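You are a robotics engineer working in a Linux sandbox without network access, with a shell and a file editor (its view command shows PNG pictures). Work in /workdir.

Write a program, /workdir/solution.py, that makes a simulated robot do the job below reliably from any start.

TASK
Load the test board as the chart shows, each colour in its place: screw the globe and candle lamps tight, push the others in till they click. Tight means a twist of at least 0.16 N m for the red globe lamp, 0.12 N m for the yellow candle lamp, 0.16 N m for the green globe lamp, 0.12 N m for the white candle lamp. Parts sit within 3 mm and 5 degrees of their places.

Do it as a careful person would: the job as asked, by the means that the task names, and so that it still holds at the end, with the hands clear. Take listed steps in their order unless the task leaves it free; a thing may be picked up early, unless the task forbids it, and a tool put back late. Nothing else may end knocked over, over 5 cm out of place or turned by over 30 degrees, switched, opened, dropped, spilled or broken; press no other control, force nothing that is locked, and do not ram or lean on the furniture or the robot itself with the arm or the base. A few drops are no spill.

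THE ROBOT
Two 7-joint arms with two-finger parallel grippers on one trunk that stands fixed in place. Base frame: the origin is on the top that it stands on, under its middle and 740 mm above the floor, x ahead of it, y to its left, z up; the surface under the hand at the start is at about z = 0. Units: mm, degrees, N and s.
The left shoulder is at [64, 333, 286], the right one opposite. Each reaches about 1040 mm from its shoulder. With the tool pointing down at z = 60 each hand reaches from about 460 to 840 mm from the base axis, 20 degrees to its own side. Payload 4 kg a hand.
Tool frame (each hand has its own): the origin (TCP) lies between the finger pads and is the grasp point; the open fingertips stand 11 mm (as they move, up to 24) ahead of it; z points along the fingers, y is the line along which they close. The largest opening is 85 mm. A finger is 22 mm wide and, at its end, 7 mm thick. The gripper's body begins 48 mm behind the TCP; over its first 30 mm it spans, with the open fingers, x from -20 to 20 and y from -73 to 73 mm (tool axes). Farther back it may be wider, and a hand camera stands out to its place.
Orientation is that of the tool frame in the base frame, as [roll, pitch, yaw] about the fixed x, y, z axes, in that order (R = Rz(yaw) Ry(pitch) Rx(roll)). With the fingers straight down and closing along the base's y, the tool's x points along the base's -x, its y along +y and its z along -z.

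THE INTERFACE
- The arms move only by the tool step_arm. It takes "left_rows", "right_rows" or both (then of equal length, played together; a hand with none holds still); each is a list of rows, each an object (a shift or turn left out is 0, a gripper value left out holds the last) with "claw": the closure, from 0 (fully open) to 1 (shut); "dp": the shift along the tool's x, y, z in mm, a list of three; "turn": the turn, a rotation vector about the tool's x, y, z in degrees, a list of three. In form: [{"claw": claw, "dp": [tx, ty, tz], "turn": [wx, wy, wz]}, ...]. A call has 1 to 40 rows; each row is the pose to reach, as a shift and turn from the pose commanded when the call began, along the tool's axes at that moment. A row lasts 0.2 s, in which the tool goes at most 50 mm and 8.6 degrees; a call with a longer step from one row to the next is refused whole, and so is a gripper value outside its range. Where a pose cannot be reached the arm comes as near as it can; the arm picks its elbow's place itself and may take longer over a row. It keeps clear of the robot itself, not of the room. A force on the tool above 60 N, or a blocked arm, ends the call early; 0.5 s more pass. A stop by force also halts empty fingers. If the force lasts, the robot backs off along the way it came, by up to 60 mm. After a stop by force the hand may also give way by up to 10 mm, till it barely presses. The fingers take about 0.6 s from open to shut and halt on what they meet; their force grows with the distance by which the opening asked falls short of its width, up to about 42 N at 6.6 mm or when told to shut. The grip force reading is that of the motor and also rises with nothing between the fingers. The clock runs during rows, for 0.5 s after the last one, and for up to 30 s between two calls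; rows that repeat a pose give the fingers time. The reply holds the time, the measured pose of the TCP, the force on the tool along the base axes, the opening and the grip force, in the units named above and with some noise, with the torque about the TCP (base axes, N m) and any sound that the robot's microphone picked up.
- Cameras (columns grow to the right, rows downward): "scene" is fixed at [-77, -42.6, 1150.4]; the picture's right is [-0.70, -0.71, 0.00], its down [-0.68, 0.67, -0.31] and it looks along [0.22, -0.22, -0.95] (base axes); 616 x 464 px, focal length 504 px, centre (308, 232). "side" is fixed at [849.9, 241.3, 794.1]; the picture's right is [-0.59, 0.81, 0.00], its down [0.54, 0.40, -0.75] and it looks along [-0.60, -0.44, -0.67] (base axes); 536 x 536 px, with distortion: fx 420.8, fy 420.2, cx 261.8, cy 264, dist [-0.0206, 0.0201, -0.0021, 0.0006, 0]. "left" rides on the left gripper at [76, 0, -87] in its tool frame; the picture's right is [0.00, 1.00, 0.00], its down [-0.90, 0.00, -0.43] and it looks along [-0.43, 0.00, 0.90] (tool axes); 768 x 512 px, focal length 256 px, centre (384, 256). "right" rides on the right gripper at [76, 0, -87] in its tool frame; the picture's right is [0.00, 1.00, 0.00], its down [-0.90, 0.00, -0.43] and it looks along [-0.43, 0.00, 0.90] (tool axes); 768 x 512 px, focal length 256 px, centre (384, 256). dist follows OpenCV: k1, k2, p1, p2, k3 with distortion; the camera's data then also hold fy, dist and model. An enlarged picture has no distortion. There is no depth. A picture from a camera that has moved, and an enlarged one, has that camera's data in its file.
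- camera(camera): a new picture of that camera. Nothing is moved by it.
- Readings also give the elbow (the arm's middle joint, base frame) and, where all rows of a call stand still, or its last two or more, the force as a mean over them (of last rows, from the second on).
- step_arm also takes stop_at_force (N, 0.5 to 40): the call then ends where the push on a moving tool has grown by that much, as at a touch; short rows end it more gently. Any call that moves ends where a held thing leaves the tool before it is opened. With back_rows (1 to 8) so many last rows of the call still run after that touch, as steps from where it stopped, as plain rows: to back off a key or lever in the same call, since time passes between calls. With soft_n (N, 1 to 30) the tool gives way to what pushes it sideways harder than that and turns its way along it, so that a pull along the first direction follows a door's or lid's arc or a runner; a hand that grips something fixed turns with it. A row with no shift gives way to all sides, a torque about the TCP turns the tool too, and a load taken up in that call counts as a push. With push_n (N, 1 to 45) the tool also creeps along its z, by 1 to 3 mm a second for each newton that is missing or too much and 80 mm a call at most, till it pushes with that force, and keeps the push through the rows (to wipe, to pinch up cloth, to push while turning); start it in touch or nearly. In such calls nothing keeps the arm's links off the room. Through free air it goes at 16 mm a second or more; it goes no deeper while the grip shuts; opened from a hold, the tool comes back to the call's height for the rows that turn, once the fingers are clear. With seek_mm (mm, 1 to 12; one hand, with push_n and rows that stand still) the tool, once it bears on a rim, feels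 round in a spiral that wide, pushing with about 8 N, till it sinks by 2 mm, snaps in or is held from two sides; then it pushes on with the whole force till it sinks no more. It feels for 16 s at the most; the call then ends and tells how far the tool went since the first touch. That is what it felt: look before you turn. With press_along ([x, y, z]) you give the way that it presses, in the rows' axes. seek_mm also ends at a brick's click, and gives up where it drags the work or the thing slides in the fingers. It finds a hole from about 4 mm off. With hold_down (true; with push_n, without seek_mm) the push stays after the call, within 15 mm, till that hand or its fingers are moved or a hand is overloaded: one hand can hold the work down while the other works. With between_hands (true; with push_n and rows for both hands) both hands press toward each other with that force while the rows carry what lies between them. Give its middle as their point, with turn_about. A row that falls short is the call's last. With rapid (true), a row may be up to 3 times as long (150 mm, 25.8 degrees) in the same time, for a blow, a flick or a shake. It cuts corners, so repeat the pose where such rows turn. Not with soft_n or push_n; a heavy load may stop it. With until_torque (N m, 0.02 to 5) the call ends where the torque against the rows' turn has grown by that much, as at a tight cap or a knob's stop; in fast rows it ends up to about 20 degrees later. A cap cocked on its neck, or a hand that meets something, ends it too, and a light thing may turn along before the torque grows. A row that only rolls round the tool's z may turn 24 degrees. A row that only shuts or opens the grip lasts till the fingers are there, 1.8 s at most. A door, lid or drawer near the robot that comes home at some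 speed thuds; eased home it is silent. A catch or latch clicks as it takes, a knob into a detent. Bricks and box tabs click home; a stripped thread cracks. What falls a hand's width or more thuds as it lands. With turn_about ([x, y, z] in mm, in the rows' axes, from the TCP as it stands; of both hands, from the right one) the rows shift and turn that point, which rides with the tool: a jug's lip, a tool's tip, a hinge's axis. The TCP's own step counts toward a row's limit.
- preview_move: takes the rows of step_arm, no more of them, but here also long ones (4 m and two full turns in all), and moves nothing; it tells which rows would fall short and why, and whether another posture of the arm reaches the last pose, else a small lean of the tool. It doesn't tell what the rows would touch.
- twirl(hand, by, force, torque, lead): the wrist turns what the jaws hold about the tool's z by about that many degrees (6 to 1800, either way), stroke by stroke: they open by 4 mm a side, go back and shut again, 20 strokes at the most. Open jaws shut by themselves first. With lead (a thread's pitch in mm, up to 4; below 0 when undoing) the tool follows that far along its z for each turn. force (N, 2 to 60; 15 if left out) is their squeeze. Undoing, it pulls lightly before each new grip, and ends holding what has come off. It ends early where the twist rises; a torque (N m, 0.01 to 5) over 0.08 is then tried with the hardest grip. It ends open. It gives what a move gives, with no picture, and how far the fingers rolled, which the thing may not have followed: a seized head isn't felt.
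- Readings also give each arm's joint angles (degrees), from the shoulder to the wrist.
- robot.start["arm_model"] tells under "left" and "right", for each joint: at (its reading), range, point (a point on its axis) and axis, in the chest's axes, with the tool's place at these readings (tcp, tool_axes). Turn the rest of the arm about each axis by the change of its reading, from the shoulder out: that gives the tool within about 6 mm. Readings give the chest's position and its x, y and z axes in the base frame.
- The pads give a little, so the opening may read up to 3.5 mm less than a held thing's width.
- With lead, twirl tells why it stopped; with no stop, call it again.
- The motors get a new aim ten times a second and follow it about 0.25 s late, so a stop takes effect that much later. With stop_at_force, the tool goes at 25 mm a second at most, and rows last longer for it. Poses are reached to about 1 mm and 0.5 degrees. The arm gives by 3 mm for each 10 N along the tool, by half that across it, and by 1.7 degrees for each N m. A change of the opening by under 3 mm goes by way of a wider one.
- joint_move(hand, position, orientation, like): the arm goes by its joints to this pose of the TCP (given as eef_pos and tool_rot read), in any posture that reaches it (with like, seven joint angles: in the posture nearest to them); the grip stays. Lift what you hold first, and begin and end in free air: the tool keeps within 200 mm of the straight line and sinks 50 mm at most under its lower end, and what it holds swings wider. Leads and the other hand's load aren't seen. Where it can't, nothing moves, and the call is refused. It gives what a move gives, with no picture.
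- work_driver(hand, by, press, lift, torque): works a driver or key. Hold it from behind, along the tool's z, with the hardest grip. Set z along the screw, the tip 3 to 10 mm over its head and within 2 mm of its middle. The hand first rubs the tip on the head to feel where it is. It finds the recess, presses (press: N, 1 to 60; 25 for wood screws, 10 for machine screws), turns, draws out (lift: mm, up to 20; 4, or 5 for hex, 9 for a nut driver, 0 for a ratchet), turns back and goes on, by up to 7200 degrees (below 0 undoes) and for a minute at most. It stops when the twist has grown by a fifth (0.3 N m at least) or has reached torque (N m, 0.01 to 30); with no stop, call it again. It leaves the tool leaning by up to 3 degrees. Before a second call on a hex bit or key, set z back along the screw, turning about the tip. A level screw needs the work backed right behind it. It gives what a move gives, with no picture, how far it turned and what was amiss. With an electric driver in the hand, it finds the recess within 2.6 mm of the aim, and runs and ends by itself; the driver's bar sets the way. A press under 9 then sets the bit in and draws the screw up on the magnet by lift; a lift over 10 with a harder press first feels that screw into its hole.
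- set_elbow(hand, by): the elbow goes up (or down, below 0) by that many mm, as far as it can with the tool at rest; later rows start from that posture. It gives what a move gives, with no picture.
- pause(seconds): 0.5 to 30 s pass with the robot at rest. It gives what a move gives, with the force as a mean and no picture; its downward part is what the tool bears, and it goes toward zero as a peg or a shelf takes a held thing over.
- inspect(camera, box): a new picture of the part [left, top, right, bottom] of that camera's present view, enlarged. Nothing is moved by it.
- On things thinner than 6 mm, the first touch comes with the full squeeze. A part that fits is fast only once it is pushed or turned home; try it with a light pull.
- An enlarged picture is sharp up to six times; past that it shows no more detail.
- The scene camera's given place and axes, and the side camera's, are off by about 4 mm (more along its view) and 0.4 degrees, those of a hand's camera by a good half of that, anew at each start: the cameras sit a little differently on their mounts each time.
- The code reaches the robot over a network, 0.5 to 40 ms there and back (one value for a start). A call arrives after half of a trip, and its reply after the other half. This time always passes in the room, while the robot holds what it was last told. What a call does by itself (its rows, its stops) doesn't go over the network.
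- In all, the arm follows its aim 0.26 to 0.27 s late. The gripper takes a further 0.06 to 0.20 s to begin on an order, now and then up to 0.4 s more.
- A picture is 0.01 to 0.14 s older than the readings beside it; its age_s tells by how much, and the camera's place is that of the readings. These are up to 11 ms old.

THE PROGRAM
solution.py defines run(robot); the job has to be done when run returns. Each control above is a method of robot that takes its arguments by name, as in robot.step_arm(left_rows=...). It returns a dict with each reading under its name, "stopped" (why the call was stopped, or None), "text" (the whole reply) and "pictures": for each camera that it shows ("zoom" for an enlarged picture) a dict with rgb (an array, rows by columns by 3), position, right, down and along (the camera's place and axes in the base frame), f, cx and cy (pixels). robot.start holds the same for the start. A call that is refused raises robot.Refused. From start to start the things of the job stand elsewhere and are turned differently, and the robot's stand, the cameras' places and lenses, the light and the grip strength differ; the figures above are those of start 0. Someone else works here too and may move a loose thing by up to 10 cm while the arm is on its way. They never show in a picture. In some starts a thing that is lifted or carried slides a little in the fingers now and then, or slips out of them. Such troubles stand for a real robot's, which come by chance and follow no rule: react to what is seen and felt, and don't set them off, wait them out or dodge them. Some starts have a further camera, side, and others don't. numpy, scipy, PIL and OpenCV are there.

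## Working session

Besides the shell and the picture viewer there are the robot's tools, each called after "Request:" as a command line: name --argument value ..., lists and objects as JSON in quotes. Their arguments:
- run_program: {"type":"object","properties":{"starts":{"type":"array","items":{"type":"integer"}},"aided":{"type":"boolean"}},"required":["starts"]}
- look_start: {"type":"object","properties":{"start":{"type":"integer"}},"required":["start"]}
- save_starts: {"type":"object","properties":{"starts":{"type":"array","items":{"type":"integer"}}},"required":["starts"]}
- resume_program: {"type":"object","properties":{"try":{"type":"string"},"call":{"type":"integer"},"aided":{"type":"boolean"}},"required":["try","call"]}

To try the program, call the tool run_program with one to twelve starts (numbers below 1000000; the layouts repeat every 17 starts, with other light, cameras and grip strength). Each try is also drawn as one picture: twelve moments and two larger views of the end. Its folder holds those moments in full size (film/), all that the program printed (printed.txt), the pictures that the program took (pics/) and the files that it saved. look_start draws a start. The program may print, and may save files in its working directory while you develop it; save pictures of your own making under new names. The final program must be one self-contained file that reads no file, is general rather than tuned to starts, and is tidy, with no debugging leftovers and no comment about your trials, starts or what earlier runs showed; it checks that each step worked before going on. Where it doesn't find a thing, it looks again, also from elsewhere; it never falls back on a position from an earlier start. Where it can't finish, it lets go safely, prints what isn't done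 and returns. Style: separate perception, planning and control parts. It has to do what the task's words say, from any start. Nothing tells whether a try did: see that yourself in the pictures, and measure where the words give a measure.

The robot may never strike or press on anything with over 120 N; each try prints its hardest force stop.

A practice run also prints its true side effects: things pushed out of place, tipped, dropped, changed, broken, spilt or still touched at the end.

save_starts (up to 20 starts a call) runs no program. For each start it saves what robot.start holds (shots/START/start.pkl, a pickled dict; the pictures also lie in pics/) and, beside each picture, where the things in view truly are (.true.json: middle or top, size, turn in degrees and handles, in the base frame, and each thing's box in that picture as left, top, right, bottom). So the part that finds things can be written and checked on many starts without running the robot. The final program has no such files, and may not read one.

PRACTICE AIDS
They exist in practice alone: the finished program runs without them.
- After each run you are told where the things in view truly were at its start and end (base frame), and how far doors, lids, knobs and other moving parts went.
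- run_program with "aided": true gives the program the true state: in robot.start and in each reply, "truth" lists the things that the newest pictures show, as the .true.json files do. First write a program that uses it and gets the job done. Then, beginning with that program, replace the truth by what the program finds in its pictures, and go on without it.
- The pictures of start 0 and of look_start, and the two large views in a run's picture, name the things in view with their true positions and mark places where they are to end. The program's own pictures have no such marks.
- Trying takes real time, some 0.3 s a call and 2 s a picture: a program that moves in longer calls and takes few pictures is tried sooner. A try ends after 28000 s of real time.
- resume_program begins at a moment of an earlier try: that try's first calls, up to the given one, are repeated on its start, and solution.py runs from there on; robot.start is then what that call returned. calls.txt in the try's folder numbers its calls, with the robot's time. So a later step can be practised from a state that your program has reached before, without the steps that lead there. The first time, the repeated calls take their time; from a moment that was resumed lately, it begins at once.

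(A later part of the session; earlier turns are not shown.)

```bash
cd /workdir && cat src/00_base.py src/10_shapes.py src/15_world.py
```

```text
"""Loads a lamp test board as its chart shows, with two arms and their hand cameras.

Parts of this file: geometry and the shapes of things, perception, planning, control, the job.
Lengths are in mm, angles in degrees, and a pose is a 4 x 4 matrix in the robot's base frame.
"""
import collections
import copy
import functools
import heapq
import itertools
from dataclasses import dataclass, field

import cv2
import numpy as np
from scipy import ndimage
from scipy.optimize import least_squares
from scipy.spatial import ConvexHull
from scipy.spatial.transform import Rotation

# ======================================================================================
# Geometry
# ======================================================================================

X_AXIS, Y_AXIS, UP = np.eye(3)
SIDES = ("left", "right")


def first(pair):
    return pair[0]


def norm(v):
    return np.linalg.norm(v, axis=-1)


def unit(v):
    return v / np.maximum(norm(v), 1e-9)[..., None]


def wrap(angle, period=360.0):
    return (angle + period / 2) % period - period / 2


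def heading(v):
    return np.degrees(np.arctan2(v[..., 1], v[..., 0]))


def angle_between(a, b):
    return np.degrees(np.arccos(np.clip((unit(a) * unit(b)).sum(-1), -1, 1)))


def pose(position=(0, 0, 0), axes=np.eye(3)):
    result = np.eye(4)
    result[:3, :3], result[:3, 3] = axes, position
    return result


def turn(vector, about=(0, 0, 0)):
    """The turn by a rotation vector about a point."""
    axes = cv2.Rodrigues(np.radians(np.asarray(vector, float)))[0]
    return pose(about - axes @ about, axes)


def turn_vector(T):
    return Rotation.from_matrix(T[:3, :3]).as_rotvec(degrees=True)


def swing(a, b):
    """Rotation vector of the smallest turn that takes direction a to b."""
    axis = np.cross(a, b)
    return unit(axis if norm(axis) > 1e-9 else np.cross(a, (0.3, 0.5, 0.8))) * angle_between(a, b)


def flat_pose(x, y, yaw=0.0, z=0.0):
    return pose((x, y, z)) @ turn(UP * yaw)


def raised(T, height):
    return pose(UP * height) @ T


def inverse(T):
    return pose(-T[:3, 3] @ T[:3, :3], T[:3, :3].T)


def place(T, points):
    """Points given in the frame T (or in each of a stack of frames), in the outer frame."""
    points = np.asarray(points, float)
    shift = T[..., :3, 3]
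    return points @ np.swapaxes(T[..., :3, :3], -1, -2) + (shift if points.ndim == 1 else shift[..., None, :])


def grid(*axes):
    return np.stack(np.meshgrid(*axes, indexing="ij"), -1).reshape(-1, len(axes)).astype(float)


def spaced(low, high, step):
    return np.linspace(low, high, int(np.ceil((high - low) / step)) + 1)


@dataclass(eq=False)
class Solid:
    """A box or a cylinder along its z, grown all round by a radius."""
    pose: np.ndarray
    half: tuple
    radius: float = 0.0
    round: bool = False

    def moved(self, T):
        return Solid(T @ self.pose, self.half, self.radius, self.round)

    def distance(self, points):
        local = np.abs((points - self.pose[:3, 3]) @ self.pose[:3, :3])
        if self.round:
            beyond = np.stack([norm(local[..., :2]) - self.half[0], local[..., 2] - self.half[2]], -1)
        else:
            beyond = local - self.half
        return norm(np.maximum(beyond, 0)) + np.minimum(beyond.max(-1), 0) - self.radius

    def corners(self):
        """Points whose convex hull is the solid, or a little more."""
        if self.round or self.radius:
            around = np.radians(np.arange(0, 360, 22.5))
            r, h = self.half[0] + self.radius, self.half[2] + 0.7 * self.radius
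            return place(self.pose, [(r * np.cos(a), r * np.sin(a), z) for a in around for z in (-h, h)])
        return place(self.pose, grid(*[(-h, h) for h in self.half]))


def box(x, y, z):
    """The box between two bounds on each axis."""
    bounds = np.array([x, y, z], float)
    return Solid(pose(bounds.mean(1)), tuple(np.ptp(bounds, axis=1) / 2))


def cylinder(radius, z, x=0.0, y=0.0):
    return Solid(pose((x, y, np.mean(z))), (radius, radius, np.ptp(z) / 2), round=True)


def rod(a, b, radius):
    along = np.subtract(b, a)
    return Solid(pose(np.add(a, b) / 2) @ turn(swing(UP, along)), (0, 0, norm(along) / 2), radius)


class Obstacles:
    """A set of solids that tells how far points are from them."""

    def __init__(self, solids):
        self.solids = list(solids)
        centres = np.array([s.pose[:3, 3] for s in self.solids]).reshape(-1, 3)
        reach = np.array([np.abs(s.pose[:3, :3]) @ s.half + s.radius for s in self.solids]).reshape(-1, 3)
        self.low, self.high = centres - reach, centres + reach

    def distance(self, points, limit=30.0):
        """The distance of each point from the nearest solid, up to a limit."""
        flat = points.reshape(-1, 3)
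        result = np.full(len(flat), float(limit))
        x, y, z = np.ascontiguousarray(flat.T)
        near = (self.low - limit < flat.max(0)).all(1) & (self.high + limit > flat.min(0)).all(1)
        for i in np.flatnonzero(near):
            low, high = self.low[i] - limit, self.high[i] + limit
            close = np.flatnonzero((z < high[2]) & (y > low[1]) & (y < high[1]) & (x > low[0]) & (x < high[0]))
            if len(close):
                result[close] = np.minimum(result[close], self.solids[i].distance(flat[close]))
        return result.reshape(points.shape[:-1])

    def hides(self, eye, points):
        """Whether a solid lies between the eye and each of the points."""
        shares = np.linspace(0, 1, 60)[1:-1, None] ** 1.5
        return (self.distance(points[..., None, :] + shares * (eye - points)[..., None, :], 1.0) < 0).any(-1)


# ======================================================================================
# The shapes of the lamps, of the things around them and of the robot's hands
# ======================================================================================

@dataclass(eq=False)
class Piece:
    """A convex piece of a lamp. Its finish is a colour's name, or "own" for the lamp's colour."""
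    finish: str
    corners: np.ndarray
    solids: list

    def hull(self):
        return ConvexHull(self.corners)

    def contains(self, points):
        return (points @ self.hull.equations[:, :3].T + self.hull.equations[:, 3]).max(1) < 0


def lathed(finish, profile, x=0.0):
    """A round piece, given by (height, radius) pairs."""
    around = np.radians(np.arange(0, 360, 10))
    corners = np.array([(x + r * np.cos(a), r * np.sin(a), z) for z, r in profile for a in around])
    heights, radii = np.transpose(profile)
    cuts = spaced(heights[0], heights[-1], 9.0 if np.ptp(radii) > 5 else 100.0)
    solids = [cylinder(np.interp(np.linspace(a, b, 5), heights, radii).max(), (a, b), x)
              for a, b in zip(cuts, cuts[1:])]
    return Piece(finish, corners, solids)


def block(finish, length, width, heights, x=0.0, rounding=0.0):
    solid = box((x - length / 2, x + length / 2), (-width / 2, width / 2), heights)
    outward = unit(grid(*[(0, 1, 2)] * 3)[1:]) if rounding else np.zeros((1, 3))
    corners = (solid.half + rounding * (outward - 1)) * grid(*[(-1, 1)] * 3)[:, None]
    return Piece(finish, place(solid.pose, corners.reshape(-1, 3)), [solid])


@dataclass(eq=False)
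class Hold:
    """Where the jaws can close on a lamp."""
    width: float
    heights: tuple              # along the lamp, the best first
    directions: tuple = ()      # from the lamp's x, where its shape sets them
    flat: bool = False          # whether the jaws turn the lamp until its flats lie on them
    cost: float = 0.0


@dataclass(eq=False)
class Kind:
    """A type of lamp. Its frame starts at the tip of its base: z runs to its top, x along its plug."""
    name: str
    colours: tuple
    pieces: list
    holds: list
    socket_top: float
    socket_half: tuple      # outer half sizes of the socket, across and along the board
    lead: float = 0.0       # of its thread; 0 for a lamp that is pushed in
    tight: float = 0.0      # the least twist that counts as tight, N m

    def corners(self):
        return np.vstack([piece.corners for piece in self.pieces])

    def length(self):
        return self.corners[:, 2].max()

    def heart(self):
        """The middle of the largest piece that has the lamp's colour."""
        own = max((p.corners for p in self.pieces if p.finish == "own"), key=lambda c: np.ptp(c, axis=0).prod())
        return UP * (0.6 * own[:, 2].min() + 0.4 * own[:, 2].max())

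    def solids(self):
        return [solid for piece in self.pieces for solid in piece.solids]

    def surface(self):
        """Points spread evenly over its surface, with the outward direction and the finish at each."""
        random, parts = np.random.default_rng(0), []
        for piece in self.pieces:
            triangles = piece.corners[piece.hull.simplices]
            areas = norm(np.cross(triangles[:, 1] - triangles[:, 0], triangles[:, 2] - triangles[:, 0])) / 2
            picked = random.choice(len(areas), int(areas.sum() / 2), p=areas / areas.sum())
            points = np.einsum("nk,nkj->nj", random.dirichlet((1, 1, 1), len(picked)), triangles[picked])
            normals = piece.hull.equations[picked, :3]
            bare = ~np.any([other.contains(points + 0.5 * normals) for other in self.pieces], axis=0)
            parts.append((points[bare], normals[bare], np.full(bare.sum(), piece.finish, object)))
        points, normals, finishes = map(np.concatenate, zip(*parts))
        picked, distance = [], np.full(len(points), np.inf)
        while len(picked) < 160:
            picked.append(distance.argmax())
            distance = np.minimum(distance, norm(points - points[picked[-1]]))
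        return points[picked], normals[picked], finishes[picked]

    def skin(self):
        """Points for collision checks."""
        return np.vstack([self.surface[0], self.corners[::7]])


GLOBE = Kind(
    "globe", ("red", "green"),
    [lathed("metal", [(0, 4.5), (1.5, 5.5), (4, 9), (7, 12), (8.5, 13), (26, 13)]),
     lathed("own", [(26, 13), (32, 13.7)]),
     lathed("own", [(32, 13.7), (40, 15.5)]),
     lathed("own", [(40, 15.5), (47, 19)]),
     lathed("own", [(47, 19), (55, 22.7), (59.5, 24.1), (64, 24.5), (70, 23.7), (75, 21.5), (80, 18),
                    (85, 11.5), (87.3, 5.5), (88, 0.1)])],
    holds=[Hold(48.5, (63.5,))], socket_top=50.0, socket_half=(21, 21), lead=3.6, tight=0.16)
CANDLE = Kind(
    "candle", ("yellow", "white"),
    [lathed("metal", [(0, 3), (3, 4.3), (6, 6.3), (8, 6.9), (23, 6.9)]),
     lathed("own", [(23, 8.2), (29, 10.3)]),
     lathed("own", [(29, 10.3), (37, 15), (44, 17), (50, 17.5), (58, 17), (66, 15), (75, 11.7), (84, 8),
                    (92, 3.3), (94, 1)])],
    holds=[Hold(34.5, (51,))], socket_top=49.0, socket_half=(15, 15), lead=2.8, tight=0.12)
TUBE = Kind(
    "tube", ("black", "teal"),
    [block("own", 15.6, 12.3, (0, 16)), block("own", 32.4, 18, (16, 37), rounding=3.0)]
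    + [lathed("white", [(37, 6.2), (95, 6.2), (98, 5.4), (100.2, 3.1), (101, 0.1)], x) for x in (-7.3, 7.3)],
    holds=[Hold(12.4, (78, 60), (90, 270), flat=True), Hold(27, (78, 60), (0, 180), cost=0.5),
           Hold(32.4, (33,), (0, 180), flat=True, cost=0.5)],
    socket_top=43.5, socket_half=(12, 19))
CAPSULE = Kind(
    "capsule", ("pink", "purple"),
    [block("white", 13, 5, (0, 12.5)), lathed("white", [(12.5, 8.4), (24, 8.4)]),
     lathed("own", [(24, 8), (50, 8), (53.5, 7.3), (56.2, 5.2), (57.6, 2.6), (58, 0.1)])],
    holds=[Hold(16.4, (41, 46))], socket_top=40.6, socket_half=(9, 13))
SPOT = Kind(
    "spot", ("blue", "orange"),
    [block("metal", 1.6, 1.6, (0, 7), x) for x in (-2.65, 2.65)]
    + [block("white", 16, 10, (7, 18)), lathed("metal", [(18, 9), (26, 16.5), (34, 21.5), (39.5, 24)]),
       lathed("own", [(39.3, 24.8), (46.2, 24.8)]), lathed("metal", [(46.2, 24.6), (46.9, 24.6)]),
       lathed("own", [(46.9, 22.3), (47, 22.3)])],
    holds=[Hold(48.3, (43.5,), tuple(range(15, 360, 30)), flat=True)], socket_top=43.0, socket_half=(11, 14))
KINDS = (GLOBE, CANDLE, SPOT, CAPSULE, TUBE)

# The board's frame: x from its front row to its back row, y to the left along the rows.
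BOARD_HALF, BOARD_TOP = (80.0, 187.5), 22.0
SEAT_HEIGHT = 28.0      # of the tip of a lamp that is home
THREAD_TURNS = 3.0      # from where a thread takes to where it is home
SOCKETS = ([(kind, -38.0, 150.0 - 60 * i) for i, kind in enumerate((TUBE, CAPSULE, SPOT, CAPSULE, SPOT, TUBE))]
           + [(kind, 38.0, 126.0 - 84 * i) for i, kind in enumerate((GLOBE, CANDLE, GLOBE, CANDLE))])
BOARD_SOLIDS = [box((-BOARD_HALF[0], BOARD_HALF[0]), (-BOARD_HALF[1], BOARD_HALF[1]), (0, BOARD_TOP))]
SOCKET_SOLIDS = [cylinder(k.socket_half[0], (BOARD_TOP, k.socket_top), x, y) if k.lead else
                 box((x - k.socket_half[0], x + k.socket_half[0]), (y - k.socket_half[1], y + k.socket_half[1]),
                     (BOARD_TOP, k.socket_top)) for k, x, y in SOCKETS]

# The chart is an A3 sheet on a slanted stand. On the sheet x runs up the slope and y to the left.
SHEET = pose((-97, 0, 0)) @ turn(Y_AXIS * -60)
SHEET_X, SHEET_Y = (8.0, 305.0), (-210.0, 210.0)
CHART_SOLIDS = [box((-2, 308), SHEET_Y, (-70, 1)).moved(SHEET), box((-15, 105), SHEET_Y, (0, 140))]
CHART_CELLS = ([({TUBE: 86.0, CAPSULE: 102.0, SPOT: 107.0}[kind], y * 1.067) for kind, _, y in SOCKETS[:6]]
               + [(221.0, y * 1.067) for _, _, y in SOCKETS[6:]])      # the drawing for each socket

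CARRIER_HALF, CARRIER_TOP = (66.0, 92.0), 6.0
CARRIER_HOLDERS = ((37, -60, 20), (37, 0, 14), (37, 60, 20), (-34, -35, 14), (-34, 35, 14))
CARRIER_SOLIDS = ([box((-66, 66), (-92, 92), (0, CARRIER_TOP))]
                  + [box((x - r, x + r), (y - r, y + r), (0, 25)) for x, y, r in CARRIER_HOLDERS])
CRATE_HALF, CRATE_TOP = (85.0, 130.0), 90.0
CRATE_SOLIDS = [box((-85, 85), (-130, 130), (0, CRATE_TOP))]

# The trunk's post stands at the origin. The bench has a low back board, and walls may stand beside it.
POST_SOLIDS = [cylinder(51, (0, 38)), box((-46, 46), (-32, 32), (30, 58)), cylinder(30, (50, 90)),
               box((-115, 67), (-31, 31), (83, 104)), rod((-3, 0, 100), (-180, 0, 500), 24)]
BENCH_X, BENCH_HALF_WIDTH = (-100.0, 725.0), 650.0

PAD_HALF_WIDTH, PAD_LENGTH, FULL_OPENING = 11.0, 37.5, 85.0
HAND_CAMERA = pose((76, 0, -87), np.array([(0, 1, 0), (-0.9026, 0, -0.4304), (-0.4304, 0, 0.9026)]).T)
HAND_PICTURE, HAND_FOCAL = np.array([768, 512]), 256.0


def fingertip(opening):
    """How far the fingertips stand ahead of the TCP."""
    return np.sqrt(57.0 ** 2 - (opening / 2 - 4.5) ** 2) - 32.3


def hand_parts(opening):
    """The hand as prisms in the tool frame: (x bounds, outline in y and z). The two pads come first."""
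    t, h = fingertip(opening), opening / 2
    finger = [(11.0, [(h, t), (h + 7, t), (h + 7, t - PAD_LENGTH), (h, t - PAD_LENGTH)]),
              (8.0, [(h + 7, t - 5), (h + 13, t - 8), (h + 14, t - 38), (h + 7, t - 38)]),
              (19.5, [(h + 1, t - 39), (h + 13, t - 39), (19, -88), (7, -88)]),
              (14.0, [(h + 7, t - 38), (h + 20, t - 40), (h + 32, t - 52), (68 + h / 8, -68 - h / 5),
                      (64, -100), (30, -100)])]
    parts = [((-x, x), np.multiply(outline, (side, 1))) for x, outline in finger for side in (1, -1)]
    for x, y, z in (((-20, 20), 36, (-50, -80)), ((-39, 39), 39, (-75, -140)), ((-62, -39), 20, (-80, -125))):
        parts.append((x, np.array([(-y, z[0]), (y, z[0]), (y, z[1]), (-y, z[1])], float)))
    return parts


@functools.lru_cache(maxsize=None)
def hand_points(opening):
    """Points on the surface of the hand, its camera and the wrist, for collision checks."""
    mounts = [((58, 96), 18, (-76, -116)), ((39, 60), 12, (-100, -135)), ((35, 80), 47, (-138, -180))]
    mounts = [(x, np.array([(-y, z[0]), (y, z[0]), (y, z[1]), (-y, z[1])], float)) for x, y, z in mounts]
    points = []
    for i, (x, outline) in enumerate(hand_parts(opening) + mounts):
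        step = 6.0 if i < 4 else 13.0
        rim = np.vstack([np.linspace(a, b, int(norm(b - a) / step) + 1, endpoint=False)
                         for a, b in zip(outline, np.roll(outline, -1, 0))])
        face = [p for p in grid(*[spaced(a, b, step) for a, b in zip(outline.min(0), outline.max(0))])
                if cv2.pointPolygonTest(outline.astype(np.float32), tuple(p), True) > 3]
        points += [(a, *p) for a in spaced(*x, step + 2) for p in rim] + [(a, *p) for a in x for p in face]
    around = np.radians(np.arange(0, 360, 24))
    points += [(45 * np.cos(a), 45 * np.sin(a), -z) for a in around for z in range(140, 270, 20)]
    return np.array(points)


@dataclass(eq=False)
class Lamp:
    kind: Kind
    colour: str
    pose: np.ndarray = None     # None while its place is not known
    last_seen: np.ndarray = None
    socket: int = None
    threaded: bool = False      # whether its thread has taken in its socket
    done: bool = False
    tries: int = 0

    def __str__(self):
        return f"{self.colour} {self.kind.name} lamp"

    @property
    def points(self):
        return place(self.pose, self.kind.surface[0][:40])

    def lose(self, position=None):
        """Forgets its pose, and keeps the place near which to look for it."""
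        self.last_seen = place(self.pose, self.kind.heart) if position is None else position
        self.pose, self.threaded, self.done = None, False, False


def stands(T):
    return T[2, 2] > 0.99


@dataclass(eq=False)
class World:
    """What is known about the things on the bench."""
    columns: list               # the solids on which the arms stand
    board: np.ndarray = None
    chart: np.ndarray = None
    crate: np.ndarray = None
    carriers: list = field(default_factory=list)
    lamps: list = field(default_factory=lambda: [Lamp(k, colour) for k in KINDS for colour in k.colours])

    def seat(self, lamp):
        """The pose of a lamp that is home in its socket."""
        _, x, y = SOCKETS[lamp.socket]
        return self.board @ flat_pose(x, y, 90, SEAT_HEIGHT)

    def solids(self, without=(), socket=None, board=True):
        """All solids on the bench, leaving out some lamps, the socket with a number, or the whole board."""
        sockets = [solid for i, solid in enumerate(SOCKET_SOLIDS) if i != socket]
        things = [(self.board if board else None, BOARD_SOLIDS + sockets)]
        things += [(self.chart, CHART_SOLIDS), (self.crate, CRATE_SOLIDS)]
        things += [(carrier, CARRIER_SOLIDS) for carrier in self.carriers]
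        things += [(lamp.pose, lamp.kind.solids) for lamp in self.lamps if lamp not in without]
        return POST_SOLIDS + [solid.moved(T) for T, solids in things if T is not None for solid in solids]

    def surroundings(self):
        """The bench itself, the space beyond its left end, and space in which things not yet found may be."""
        solids = [box((-500, 1500), (-2000, 2000), (-100, 0)), box((BENCH_X[1], 800), (-2000, 2000), (0, 100))]
        if self.board is not None:
            solids.append(box((-500, 1500), self.board[1, 3] + BENCH_HALF_WIDTH + np.array([50, 500]), (0, 1500)))
        if self.chart is None:
            solids.append(box((440, 800), (-2000, 2000), (0, 270)))
        return solids
```

```bash
cd /workdir && cat src/20_view.py src/22_search.py
```

```text
# ======================================================================================
# Perception: pictures
# ======================================================================================

# Each pixel gets one of these labels. Hues: (from, to, least saturation), with the bench's mat at MAT_HUE.
MAT_HUE, MAT_VALUE = 160.0, 0.5
HUES = {"red": (-12, 15, 0.4), "orange": (16, 39, 0.3), "yellow": (39, 66, 0.35), "green": (90, 146, 0.3),
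        "mat": (146, 173, 0.25), "teal": (173, 203, 0.3), "blue": (205, 245, 0.18), "purple": (252, 305, 0.2),
        "pink": (312, 348, 0.13)}
LABEL = {name: i for i, name in enumerate(("hidden", "grey", "white", "black", *HUES, "known"))}


def weights(default=0.0, **by_label):
    """A table of values by label. Hidden pixels count nothing."""
    return np.array([0.0] + [by_label.get(name, default) for name in list(LABEL)[1:]], np.float32)


def to_hsv(rgb):
    return cv2.cvtColor(rgb.astype(np.float32), cv2.COLOR_RGB2HSV)


def camera_pose(picture):
    return pose(picture["position"], np.transpose([picture[k] for k in ("right", "down", "along")]))


@dataclass(eq=False)
class Optics:
    """What has been learnt about a camera: how it sits on its mount, and its colours."""
    mount: np.ndarray       # its given pose on the tool, or in the room
    correction: np.ndarray = field(default_factory=lambda: np.eye(4))
    gains: np.ndarray = field(default_factory=lambda: np.full(3, 1 / 255, np.float32))
    hue_shift: float = 0.0

    def balance(self, pictures):
        """Sets the gains so that pale things on the mat are neutral and the mat has its usual hue and brightness."""
        rgb = np.vstack([picture[::4, ::4] for picture in pictures]) / 255
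        hue, saturation, value = np.moveaxis(to_hsv(rgb), -1, 0)
        mat = (np.abs(hue - MAT_HUE) < 22) & (saturation > 0.35) & (value > 0.2)
        if mat.mean() < 0.01:
            return
        level = np.median(value[mat])
        pale = (saturation < 0.25) & (value > level) & (value < 0.97) & (ndimage.uniform_filter(1.0 * mat, 15) > 0.45)
        white = np.median(rgb[pale] / rgb[pale][:, 1:2], axis=0) if pale.sum() > 30 else np.ones(3)
        self.gains = (MAT_VALUE / level / white / 255).astype(np.float32)
        self.hue_shift = MAT_HUE - np.median(to_hsv(rgb / white)[mat][:, 0])

    def labels(self, rgb):
        hue, saturation, value = np.moveaxis(to_hsv(cv2.GaussianBlur(rgb * self.gains, (0, 0), 0.7)), -1, 0)
        hue = hue + self.hue_shift * (np.abs(hue - MAT_HUE) < 50)
        hue = np.where(hue > 348, hue - 360, hue)
        labels = np.full(hue.shape, LABEL["grey"], np.uint8)
        for name, (low, high, least) in HUES.items():
            labels[(hue >= low) & (hue < high) & (saturation > least)] = LABEL[name]
        mat = (labels == LABEL["mat"]).astype(np.float32)
        light = (cv2.blur(value * mat, (151, 151)) + 0.02 * MAT_VALUE) / (cv2.blur(mat, (151, 151)) + 0.02)
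        labels[(labels == LABEL["grey"]) & (value > 1.33 * light)] = LABEL["white"]
        labels[(value < 0.58 * light) & (value * saturation < 0.065)] = LABEL["black"]
        return labels


class View:
    """A picture with its camera's pose. Fingers and arms in front of the scene are labelled as hidden."""

    def __init__(self, picture, optics, arms=(), tool=np.eye(4), opening=None):
        self.rgb, self.optics, self.tool = picture["rgb"], optics, tool
        self.focal, self.centre = picture["f"], np.array([picture["cx"], picture["cy"]]) - 0.5
        self.size = np.array(self.rgb.shape[1::-1])
        shapes = [solid.corners() for solid in arms]
        for bounds, outline in () if opening is None else hand_parts(opening):
            shapes.append(place(tool, [(x, *p) for x in bounds for p in outline]))
        self.covered = self.stencil(shapes, grow=0.012 * self.focal)
        self.marked = None      # the labels without what the fixtures account for

    @property
    def pose(self):
        return self.tool @ self.optics.mount @ self.optics.correction

    @property
    def eye(self):
        return self.pose[:3, 3]

    def labels(self):
        return self.optics.labels(self.rgb) * ~self.covered

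    def forget_labels(self):
        self.marked = None
        vars(self).pop("labels", None)

    def project(self, points):
        local = place(inverse(self.pose), points)
        return self.centre + self.focal * local[..., :2] / np.maximum(local[..., 2:], 1e-3)

    def pixel_size(self, point):
        """How many mm one pixel spans at a point."""
        return max((point - self.eye) @ self.pose[:3, 2], 1.0) / self.focal

    def stencil(self, shapes, grow=0.0):
        """The pixels that convex shapes, each given by its corners, would cover."""
        mask = np.zeros(self.rgb.shape[:2], np.uint8)
        for corners in shapes:
            corners = corners[place(inverse(self.pose), corners)[:, 2] > 5]
            if len(corners) > 2:
                hull = cv2.convexHull(np.round(np.clip(self.project(corners), -2e4, 2e4)).astype(np.int32))
                cv2.fillConvexPoly(mask, hull, 1)
                if grow:
                    cv2.polylines(mask, [hull], True, 1, int(2 * grow) + 1)
        return mask > 0

    def lookup(self, pixels, image=None):
        """The labels (or the values of another image) at pixels; 0 outside the picture."""
        image = self.labels if image is None else image
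        u, v = np.moveaxis(np.floor(np.clip(pixels, -9, 9999) + 0.5).astype(np.int32), -1, 0)
        inside = (u >= 0) & (v >= 0) & (u < self.size[0]) & (v < self.size[1])
        return image[v * inside, u * inside] * inside

    def tones(self, pixels):
        """Colours at rows of pixels, as brightness and two chroma values that shadows change little."""
        rgb = cv2.remap(self.rgb, pixels.astype(np.float32), None, cv2.INTER_LINEAR) * self.optics.gains
        total = rgb.sum(-1, keepdims=True) + 0.25
        chroma = rgb @ np.array([(1.3, -1.3, 0), (-1.0, -1.0, 2.0)]).T / total
        return np.concatenate([0.8 * np.sqrt(total), chroma], -1)


# ======================================================================================
# Perception: finding things
# ======================================================================================

class Pattern:
    """Points on and around a thing, each with a table of how well the labels suit it."""

    def __init__(self, groups):
        self.points = np.vstack([points for points, _, _ in groups])
        self.tables = np.vstack([np.tile(table * share / len(points), (len(points), 1)) for points, table, share in groups])
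        self.tables /= sum(share for _, _, share in groups)

    def score(self, views, poses, images=None):
        """How well the views agree with the thing in each pose: about 1 if well, 0 or less if not."""
        scores, rows = [], np.arange(len(self.points))
        for some in np.array_split(np.asarray(poses), len(poses) * len(rows) // 200000 + 1):
            points, total, count = place(some, self.points), 0.0, 0.3
            for view, image in zip(views, images or [None] * len(views)):
                labels = view.lookup(view.project(points), image)
                total, count = total + self.tables[rows, labels], count + (labels > 0)
            scores.append((total / count).sum(-1))
        return np.concatenate(scores)


def climb(score, start, spread, pivot=(0, 0, 0), rounds=6):
    """Random search for the best pose near a start. The spread is (x, y, z, turns about them). Returns (score, pose)."""
    random, best = np.random.default_rng(0), start
    for scale in 0.7 ** np.arange(rounds):
        steps = random.normal(size=(120, 6)) * spread * scale
        steps = np.vstack([steps, -steps])
        centre = place(best, pivot)
        scores = score(nudged(best, steps, centre))
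        best = nudged(best, steps[np.argsort(scores)[-15:]].mean(0, keepdims=True), centre)[0]
    return score(best[None])[0], best


def nudged(T, steps, centre):
    """A pose shifted and turned about a centre by each of some steps."""
    turns = Rotation.from_rotvec(steps[:, 3:], degrees=True).as_matrix()
    poses = np.tile(T, (len(steps), 1, 1))
    poses[:, :3, :3] = turns @ T[:3, :3]
    poses[:, :3, 3] = turns @ (T[:3, 3] - centre) + centre + steps[:, :3]
    return poses


def distinct(points, scores, apart, count):
    """Indices of the best-scoring points that lie apart from each other."""
    scores, picked = np.array(scores, float), []
    while len(picked) < count and scores.max(initial=-np.inf) > -np.inf:
        picked.append(scores.argmax())
        scores[norm(points - points[picked[-1]]) < apart] = -np.inf
    return picked


def rectangle(half, z, step=25.0, centre=(0, 0)):
    """Points round a level rectangle."""
    xs, ys = (spaced(-h, h, step) for h in half)
    rim = np.vstack([grid(xs, ys[[0, -1]]), grid(xs[[0, -1]], ys[1:-1])]) + centre
    return np.column_stack([rim, np.full(len(rim), z)])


def socket_rim(number, inset=0.0, count=32):
    """Points round the top edge of a socket in the board's frame, with the outward direction at each."""
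    kind, x, y = SOCKETS[number]
    if kind.lead:
        around = np.radians(np.arange(count) * 360 / count)
        outward = rim = np.column_stack([np.cos(around), np.sin(around)])
    else:
        outward = np.repeat([(1, 0), (0, 1), (-1, 0), (0, -1)], count // 4, axis=0)
        rim = outward + outward[:, ::-1] * np.tile(np.linspace(-0.75, 0.75, count // 4), 4)[:, None]
    points = rim * np.subtract(kind.socket_half, inset) + (x, y)
    return np.column_stack([points, np.full(count, kind.socket_top)]), np.column_stack([outward, np.zeros(count)])


PALE = weights(-0.5, grey=1, white=1, black=0.5, mat=-1)
MAT = weights(0, grey=-0.5, white=-0.5, mat=1)
WHITE, NOT_WHITE = weights(-0.3, white=1, mat=-1), weights(0, grey=1, black=1, white=-1, mat=-1)
SOCKET_TOPS = [(np.vstack([socket_rim(i, 3, 8)[0] for i in range(len(SOCKETS))]), WHITE, 1)]
BOARD = Pattern(SOCKET_TOPS + [(rectangle(np.subtract(BOARD_HALF, 6), BOARD_TOP, 40), NOT_WHITE, 0.7),
                               (grid([0], np.arange(-160, 161, 40), [BOARD_TOP]), NOT_WHITE, 0.3),
                               (rectangle(np.add(BOARD_HALF, 12), 10, 40), MAT, 1)])
CHART = Pattern([(place(SHEET, rectangle((141, 203), 0, 40, (156, 0))), weights(-0.5, white=1, grey=0.3, mat=-1), 1),
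                 (place(SHEET, np.array([(x, y, 0) for x, y in CHART_CELLS])), weights(1, white=0, grey=0, mat=-1), 1),
                 (place(SHEET, grid([-10], np.arange(-200, 201, 40), [5])), MAT, 0.5),
                 (place(SHEET, grid(np.arange(15, 100, 20), (-220, 220), [0])), MAT, 0.5)])
CRATE = Pattern([(rectangle(np.subtract(CRATE_HALF, 8), CRATE_TOP), weights(-1, red=1), 1),
                 (rectangle(np.subtract(CRATE_HALF, 20), 5, 40), weights(-1, red=1), 0.5),
                 (rectangle(np.add(CRATE_HALF, 14), CRATE_TOP), weights(0.6, red=-1), 0.5)])
CARRIER = Pattern([(rectangle(np.subtract(CARRIER_HALF, 6), CARRIER_TOP), PALE, 1),
                   (rectangle(np.add(CARRIER_HALF, 7), CARRIER_TOP / 2), MAT, 1),
                   (np.array([(x, y, 10) for x, y, _ in CARRIER_HOLDERS]), weights(0, black=1), 0.2)])


def find_upright(pattern, views, xs, ys, yaws, least, count=1):
    """The poses of things that stand flat on the bench, searched on a grid of places and headings."""
    centres = grid(xs, ys, [0])
    poses = np.tile([turn(UP * yaw) for yaw in yaws], (len(centres), 1, 1))
    poses[:, :3, 3] = np.repeat(centres, len(yaws), axis=0)
    seeds = poses[distinct(poses[:, :3, 3], pattern.score(views, poses), 60, count + 3)]
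    fits = [climb(lambda some: pattern.score(views, some), T, (10, 10, 0, 0, 0, 5)) for T in seeds]
    best = distinct(np.array([T[:3, 3] for _, T in fits]), [score for score, _ in fits], 120, count)
    return [fits[i][1] for i in best if fits[i][0] > least]


def find_fixtures(world, views):
    """Looks for the board, the chart and the crate where they are not yet known."""
    if world.board is None:
        world.board = next(iter(find_upright(BOARD, views, range(180, 440, 20), range(-500, 501, 20),
                                             range(-30, 31, 10), 0.35)), None)
    if world.board is None:
        return
    y = int(world.board[1, 3])
    if world.chart is None:
        world.chart = next(iter(find_upright(CHART, views, range(480, 680, 20), range(y - 500, y + 500, 20),
                                             range(-30, 31, 10), 0.35)), None)
    if world.crate is None:
        world.crate = next(iter(find_upright(CRATE, views, range(400, 700, 30), range(y - 600, y + 600, 30),
                                             range(-90, 90, 22), 0.35)), None)


def find_carriers(world, views):
    y = int(world.board[1, 3])
    ys = [v for v in range(y - 560, y + 561, 25) if abs(v - y) > BOARD_HALF[1]]
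    found = find_upright(CARRIER, views, range(120, 500, 25), ys, range(-90, 90, 20), 0.4, count=2)
    both_ways = [np.array([T, T @ turn(UP * 180)]) for T in found]
    world.carriers = [poses[CARRIER.score(views, poses).argmax()] for poses in both_ways]


def read_chart(world, views):
    """Gives each lamp the socket at whose place the chart draws its colour. Returns whether all are clear."""
    patch = grid((-4, 0, 4), (-4, 0, 4), [0])
    sheet = (world.chart @ SHEET)[None]
    facing = [view for view in views if angle_between(view.eye - sheet[0, :3, 3], sheet[0, :3, 2]) < 72]
    for kind in KINDS if facing else ():
        lamps = [lamp for lamp in world.lamps if lamp.kind is kind]
        orders = list(itertools.permutations(i for i, socket in enumerate(SOCKETS) if socket[0] is kind))
        scores = [Pattern([(patch + (*CHART_CELLS[i], 0), weights(0, **{lamp.colour: 1}), 1)
                           for lamp, i in zip(lamps, order)]).score(facing, sheet)[0] for order in orders]
        if np.ptp(scores) > 0.2:
            for lamp, number in zip(lamps, orders[np.argmax(scores)]):
                lamp.socket = number
    return all(lamp.socket is not None for lamp in world.lamps)


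def suits(finish, colour):
    """How well each label suits a piece of a lamp."""
    if finish == "own" and colour in HUES:
        low, high = sorted((HUES[colour][0], MAT_HUE))
        blends = {name: 0.3 for name, hues in HUES.items() if low < hues[0] < high}
        return weights(-0.2, **{**blends, "white": 0.1, "grey": 0, "known": -0.5, "mat": -1, colour: 1})
    table = {"white": dict(white=1, grey=0.6, black=-0.2), "black": dict(white=-0.3, grey=0.5, black=1),
             "metal": dict(white=0.5, grey=0.5, black=0.5)}[colour if finish == "own" else finish]
    return weights(-0.2, **{colour: 0.1, **table, "known": -0.1, "mat": -1})


def mark_known(view, world):
    """The labels of a view, with those that the bench's fixtures account for changed to known or hidden."""
    labels = view.labels.copy()
    neutral = np.isin(labels, [LABEL[name] for name in ("grey", "white", "black")])

    def covers(T, solids, grow=4.0):
        corners = [place(T, solid.corners()) for solid in solids] if T is not None else []
        return view.stencil(corners, min(grow / view.pixel_size(corners[0][0]), 20)) if corners else False

    rays = grid(*map(np.arange, labels.shape))[:, ::-1] - view.centre
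    rays = np.column_stack([rays, np.full(len(rays), view.focal)]) @ view.pose[:3, :3].T
    x, y = (view.eye[:2] + rays[:, :2] * view.eye[2] / np.maximum(-rays[:, 2:], 1e-6)).T.reshape(2, *labels.shape)
    known = (x < BENCH_X[0] + 8) | (x > BENCH_X[1] - 8) | (np.abs(y - world.board[1, 3]) > BENCH_HALF_WIDTH - 8)
    known |= covers(world.board, BOARD_SOLIDS) & (labels != LABEL["white"])
    for carrier in world.carriers:
        known |= covers(carrier, CARRIER_SOLIDS) & (labels == LABEL["grey"])
    labels[neutral & (known | covers(world.board, SOCKET_SOLIDS, 2.0))] = LABEL["known"]
    hidden = covers(world.crate, CRATE_SOLIDS, 8.0) & (neutral | (labels == LABEL["red"]))
    hidden |= covers(np.eye(4), POST_SOLIDS + world.columns) & (neutral | (labels == LABEL["blue"]))
    hidden |= covers(world.chart, CHART_SOLIDS) & (labels != LABEL["mat"])
    return labels * ~hidden
```

```bash
cd /workdir && cat src/24_fit.py src/26_lamps.py src/28_measure.py
```

```text
# ======================================================================================
# Perception: measuring by edges
# ======================================================================================

MOUNT_SHIFT, MOUNT_TURN = 2.0, 0.3      # about how far a camera sits off its given pose
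DOUBTFUL, LIKELY, CERTAIN = 0.22, 0.4, 0.95     # merits of a lamp's pose


@dataclass(eq=False)
class Edges:
    """Points of a model's outline in one view, and where along their normals the picture has its edges."""
    view: View
    points: np.ndarray
    normals: np.ndarray
    found: np.ndarray       # pixels
    strength: np.ndarray    # 0 where no edge was found, up to 1
    pixel_size: float

    def misses(self, T):
        """How far the outline of the model in a pose lies from the edges, in mm."""
        return ((self.view.project(place(T, self.points)) - self.found) * self.normals).sum(-1) * self.pixel_size

    def residuals(self, T):
        misses = self.misses(T) / (0.2 + 0.35 * self.pixel_size)
        return 0.4 * self.strength * misses / (1 + 0.25 * misses ** 2) ** 0.25


def find_edges(view, T, points, normals, reach, rate):
    """Searches across an outline, up to a reach in mm. rate(step in tone, label inside, label outside) is 0 to 1."""
    pixel_size = view.pixel_size(place(T, points.mean(0)))
    pace = float(np.clip(0.15 / pixel_size, 0.5, 1.5))
    half = int(max(reach / pixel_size, 1.5) / pace) + 4
    offsets = np.arange(-half, half + 1) * pace
    pixels = view.project(place(T, points))
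    lines = pixels[:, None] + offsets[:, None] * normals[:, None]
    aside = normals[:, None, ::-1] * (1, -1) * pace * 1.5
    tones = sum(view.tones(lines + k * aside) for k in (-1, 0, 1)) / 3
    steps = -4.0 * ndimage.gaussian_filter1d(tones, 1.6, axis=1, order=1, mode="nearest")
    size = norm(steps)
    peaks = (size >= np.roll(size, 1, 1)) & (size > np.roll(size, -1, 1)) & (np.abs(offsets) <= (half - 3) * pace)
    apart = max(2.0, 4 * pace) * normals[:, None]
    ratings = peaks * rate(steps, view.lookup(lines - apart), view.lookup(lines + apart))
    best = (ratings * np.exp(-0.7 * (offsets / offsets[-4]) ** 2)).argmax(1).clip(1, 2 * half - 1)
    rows = np.arange(len(points))
    before, at, after = (size[rows, best + k] for k in (-1, 0, 1))
    shift = offsets[best] + pace * np.clip(0.5 * (before - after) / np.minimum(before - 2 * at + after, -1e-9), -1, 1)
    return Edges(view, points, normals, pixels + shift[:, None] * normals, ratings[rows, best], pixel_size)


def in_sight(view, points, obstacles, margin=2.0):
    """Whether points lie in the picture with nothing in front of them."""
    pixels = view.project(points)
    around = pixels[:, None] + (3 + margin / view.pixel_size(points.mean(0))) * grid((-1, 1), (-1, 1))
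    seen = (view.lookup(around) > 0).all(1)
    if seen.any():
        seen[seen] = ~obstacles.hides(view.eye, points[seen] + 2.5 * unit(view.eye - points[seen]))
    return seen


def socket_edges(view, board, obstacles, reach):
    """The far edges and the sides of the sockets' tops; in steep views their near edges too."""
    points, outward = (np.vstack(parts) for parts in zip(*map(socket_rim, range(len(SOCKETS)))))
    placed = place(board, points)
    sight = unit(placed - view.eye)
    seen = in_sight(view, placed, obstacles) & (sight[:, 2] < -0.6)
    if seen.sum() < 40:
        return None
    points, outward, placed = points[seen], outward[seen] @ board[:3, :3].T, placed[seen]
    along = unit(view.project(placed + np.cross(UP, outward)) - view.project(placed))
    normals = along[:, ::-1] * (1, -1)
    normals *= np.sign((normals * (view.project(placed + outward) - view.project(placed))).sum(1, keepdims=True))
    edges = find_edges(view, board, points, normals, reach,
                       lambda step, inside, outside: np.tanh(np.maximum(step[..., 0] - 0.02, 0) / 0.12))
    wall = np.maximum(-(sight[seen] * outward).sum(1), 0) * 20 / edges.pixel_size
    edges.strength *= np.where((wall > 0.5) & (wall < 6), 0.2, 1.0)
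    return edges


def calibrate(world, views):
    """Fits the board's pose, and how each camera sits on its mount, to the edges of the sockets."""
    cameras = list({view.optics: None for view in views})
    start, obstacles = world.board, Obstacles(world.solids(board=False))
    tops = Pattern(SOCKET_TOPS)

    def apply(values):
        for optics, v in zip(cameras, values[3:].reshape(-1, 6)):
            optics.correction = pose(v[:3] * MOUNT_SHIFT) @ turn(v[3:] * MOUNT_TURN)
        return start @ flat_pose(*values[:3])

    values = np.r_[np.zeros(3), np.ravel([np.r_[c.correction[:3, 3] / MOUNT_SHIFT, turn_vector(c.correction) / MOUNT_TURN]
                                          for c in cameras])]
    boards = [climb(lambda some: tops.score([view], some), start, (4, 4, 0, 0, 0, 0.3), rounds=5)[1] for view in views]
    for reach in (3.0, 2.0, 1.2, 1.0):
        edges = [e for view, board in zip(views, boards) if (e := socket_edges(view, board, obstacles, reach))]

        def residuals(v):
            board = apply(v)
            return np.concatenate([v[:3] / 50, v[3:]] + [e.residuals(board) for e in edges])

        values = least_squares(residuals, values, max_nfev=10).x
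        boards = [apply(values)] * len(views)
    world.board = boards[0]
    return edges


def lamp_edges(view, lamp, T, obstacles, reach):
    """The edges along the outline of a lamp and between its pieces of different finish."""
    hulls = []
    for piece in lamp.kind.pieces:
        pixels = view.project(place(T, piece.corners))
        order = cv2.convexHull(pixels.astype(np.float32), returnPoints=False)[:, 0]
        order = np.append(order, order[0])
        sides = np.diff(pixels[order], axis=0)
        hulls.append((piece, order, pixels[order], norm(sides), unit(sides)[:, ::-1] * (1, -1)))
    pixel_size, eye_height = view.pixel_size(place(T, lamp.kind.heart)), place(inverse(T), view.eye)[2]
    found = []
    for piece, order, pixels, lengths, normals in hulls:
        ends = np.r_[0, np.cumsum(lengths)]
        along = np.arange(0, ends[-1], max(1.5 / pixel_size, 2.0))
        points = np.column_stack([np.interp(along, ends, c) for c in piece.corners[order].T])
        outward = normals[np.searchsorted(ends, along, "right") - 1]
        beyond = view.project(place(T, points)) + outward * 0.4 / pixel_size
        shown = np.ones(len(points), bool)
        for other, _, rim, _, rim_normals in hulls:
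            low, high = other.corners[:, 2].min(), other.corners[:, 2].max()
            in_front = eye_height > low if low > piece.corners[0, 2] else eye_height < high
            if other is not piece and (in_front or other.finish == piece.finish):
                shown &= (beyond @ rim_normals.T - (rim[:-1] * rim_normals).sum(1)).max(1) > 0
        table = suits(piece.finish, lamp.colour)
        found.append((points[shown], outward[shown], np.tile(table, (shown.sum(), 1))))
    points, normals, tables = (np.vstack(parts) for parts in zip(*found))
    seen = in_sight(view, place(T, points), obstacles, 0.5)
    if seen.sum() < 12:
        return None
    rows, tables = np.arange(seen.sum())[:, None], tables[seen]

    def rate(step, inside, outside):
        plausible = np.clip(0.6 + 0.55 * tables[rows, inside], 0, 1) * np.where(tables[rows, outside] == 1, 0.45, 1)
        return np.tanh(np.maximum(norm(step) - 0.025, 0) / 0.1) * plausible * (outside > 0) * (inside > 0)

    return find_edges(view, T, points[seen], normals[seen], reach, rate)


def fit_lamp(lamp, views, start, obstacles, spread, reaches=(6, 4, 2.5, 1.5, 1), axes=np.eye(3)):
    """Fits a lamp's outline to its edges. The spread tells how far the start may be off, along and about
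    some axes, at the lamp's heart. Returns (share of the outline that lies on an edge, pose)."""
    centre, values, edges = place(start, lamp.kind.heart), np.zeros(6), []

    def moved(v):
        return pose(axes @ (v * spread)[:3]) @ turn(axes @ (v * spread)[3:], centre) @ start

    for reach in reaches:
        edges = [e for view in views if (e := lamp_edges(view, lamp, moved(values), obstacles, reach))]
        if not edges:
            return 0.0, start

        def residuals(v):
            T = moved(v)
            return np.concatenate([v] + [e.residuals(T) for e in edges])

        values = least_squares(residuals, values, max_nfev=6).x
    T = moved(values)
    return np.concatenate([e.strength * np.exp(-(e.misses(T) / (0.5 + 0.5 * e.pixel_size)) ** 2) for e in edges]).mean(), T


class LampSearch:
    """Finds the pose of a lamp in some views: coarsely by their labels, then finely by their edges."""

    def __init__(self, world, lamp, views):
        self.world, self.lamp, self.kind, self.images = world, lamp, lamp.kind, {}
        others = [place(other.pose, piece.corners) for other in world.lamps
                  if other is not lamp and other.pose is not None for piece in other.kind.pieces]
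        for view in views:
            if view.marked is None:
                view.marked = mark_known(view, world)
            self.images[view] = view.marked * ((view.marked == LABEL["mat"]) | ~view.stencil(others, 2.0))
        self.obstacles = Obstacles(world.solids(without=[lamp]) + world.columns)
        self.tables = np.array([suits(finish, lamp.colour) for finish in self.kind.surface[2]])

    def best_views(self, point, count=6):
        views = [view for view, image in self.images.items() if view.lookup(view.project(point[None]), image)[0]]
        return sorted(views, key=lambda view: view.pixel_size(point))[:count]

    def match(self, poses, views):
        """The lamp's area in the pictures, weighted by how well the labels suit it."""
        points, normals, _ = self.kind.surface
        points, total, count = place(poses, points), 0.0, 1.0
        for view in views:
            labels = view.lookup(view.project(points), self.images[view])
            towards = np.einsum("nij,ni->nj", poses[:, :3, :3], unit(view.eye - points[:, 0]))
            total += 4 * (self.tables[np.arange(len(normals)), labels] * np.maximum(towards @ normals.T, 0)).mean(1)
            count += (labels > 0).mean(1)
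        return total / count - 0.05 * np.maximum(-points[..., 2].min(1), 0)

    def seeds(self, centre, reach):
        """Points at which several views show the lamp's colour."""
        if centre is None:
            xs, ys = spaced(*BENCH_X, 7), self.world.board[1, 3] + spaced(-BENCH_HALF_WIDTH, BENCH_HALF_WIDTH, 7)
        else:
            xs, ys = (c + spaced(-reach, reach, 5) for c in centre[:2])
        cells = grid(xs, ys, np.arange(9, 90, 13))
        table = np.maximum(suits("own", self.lamp.colour), -0.4)
        labels = np.array([view.lookup(view.project(cells), image) for view, image in self.images.items()])
        votes = table[labels].sum(0) / ((labels > 0).sum(0) + 1.5)
        cells, votes = cells[votes > 0.12], votes[votes > 0.12]
        return cells[distinct(cells, votes, 15, 6 if self.lamp.colour in HUES else 30)]

    def guesses(self, seeds):
        """A few likely standing poses and a few likely other ones, with the lamp's heart near a seed."""
        rolls = (0, 90) if self.kind is TUBE else (0,)
        turns = np.array([turn(UP * yaw) @ turn(Y_AXIS * tilt) @ turn(UP * roll)
                          for tilt in (0, 35, 60, 80, 100, 125) for yaw in range(0, 360, 24) for roll in rolls])
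        poses = np.tile(turns, (len(seeds), 1, 1, 1))
        poses[..., :3, 3] = seeds[:, None] - turns[:, :3, :3] @ self.kind.heart
        poses[:, turns[:, 2, 2] > 0.99, 2, 3] = 2.0
        poses[..., 2, 3] -= np.minimum(place(poses, self.kind.surface[0])[..., 2].min(-1), 0)
        scores = np.concatenate([self.match(some, self.best_views(seed) or self.images) for seed, some in zip(seeds, poses)])
        poses = poses.reshape(-1, 4, 4)
        ends, standing = np.hstack([poses[:, :3, 3], place(poses, UP * self.kind.length)]), poses[:, 2, 2] > 0.99
        return [poses[group][i] for group, count in ((standing, 3), (~standing, 5))
                for i in distinct(ends[group], scores[group], 0.5 * self.kind.length, count)]

    def refine(self, guess):
        """Returns (merit, pose) for the best pose near a guess. The merit of a true pose is about 1."""
        views, leans = self.best_views(place(guess, self.kind.heart)), guess[2, 2] < 0.99
        if len(views) < 2:
            return 0.0, guess
        T = climb(lambda poses: self.match(poses, views), guess, (4, 4, 3, 10 * leans, 10 * leans, 12),
                  self.kind.heart, rounds=4)[1]
        fit, T = fit_lamp(self.lamp, views, T, self.obstacles, (5, 5, 5, 15 * leans, 15 * leans, 15))
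        points = place(T, self.kind.surface[0])
        gap = min(self.obstacles.distance(points).min(), points[:, 2].min())
        unlikely = 0.03 * max(-4 - gap, gap - 5, 0) + 0.06 * leans + 0.3 / len(views)
        return fit + 0.7 * self.match(T[None], views)[0] - unlikely, T

    def find(self, centre=None, reach=130.0):
        """Returns (merit, pose) for the best pose anywhere on the bench, or near a point."""
        best, seeds = (0.0, None), self.seeds(centre, reach)
        for guess in self.guesses(seeds) if len(seeds) else ():
            best = max(best, self.refine(guess), key=first)
            if best[0] > CERTAIN:
                break
        return best


def well_seen(view, points):
    """Whether a view shows points clearly, from near enough and from above."""
    around = view.project(points)[:, None] + 15 / view.pixel_size(points.mean(0)) * grid((-1, 1), (-1, 1))
    steep = angle_between(view.eye - points, UP) < 58
    return (view.lookup(around) > 0).all(1) & steep & (place(inverse(view.pose), points)[:, 2] < 600)


def presence(world, lamp, view):
    """How well a view shows a lamp where it is thought to be: about 1 if it is there, below 0 if not,
    and None if that place is out of sight."""
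    points, normals, finishes = lamp.kind.surface
    points = place(lamp.pose, points)
    facing = (normals @ lamp.pose[:3, :3].T * unit(view.eye - points)).sum(1) > 0.35
    seen = facing & in_sight(view, points, Obstacles(world.solids(without=[lamp]) + world.columns), 0.5)
    if seen.sum() < 0.5 * facing.sum():
        return None
    labels = view.lookup(view.project(points[seen]))
    return np.mean([suits(finish, lamp.colour)[label] for finish, label in zip(finishes[seen], labels)])


def measure_lamp(world, lamp, views, find_plug=False):
    """Refines the pose of a lamp on the bench from close views. Returns (quality of the fit, pose)."""
    obstacles, leans = Obstacles(world.solids(without=[lamp]) + world.columns), 12.0 * (not stands(lamp.pose))
    spread = (4, 4, 3, leans, leans, 15)
    fit = fit_lamp(lamp, views, lamp.pose, obstacles, spread)
    if find_plug:
        starts = [fit[1] @ turn(UP * yaw) for yaw in range(0, 180, 20)]
        fit = max((fit_lamp(lamp, views, T, obstacles, spread, reaches=(2, 1.2, 0.8)) for T in starts), key=first)
    return fit


def measure_held(world, lamp, view, held):
    """Refines the pose of a held lamp in the tool's frame. Returns (quality of the fit, pose)."""
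    quality, T = fit_lamp(lamp, [view], view.tool @ held, Obstacles(world.solids(without=[lamp])),
                          (1.2, 0.5, 4, 1.5, 4, 1.5), axes=view.tool[:3, :3])
    return quality, inverse(view.tool) @ T


def is_home(world, lamp, view):
    """Whether a view shows a lamp upright and at full depth in its socket."""
    seat = lamp.pose
    quality, T = fit_lamp(lamp, [view], seat, Obstacles(world.solids(without=[lamp])), (0.5, 0.5, 6, 1.5, 1.5, 3))
    return quality > 0.25 and norm(T[:3, 3] - seat[:3, 3]) < 4.5 and angle_between(T[:3, 2], UP) < 4
```

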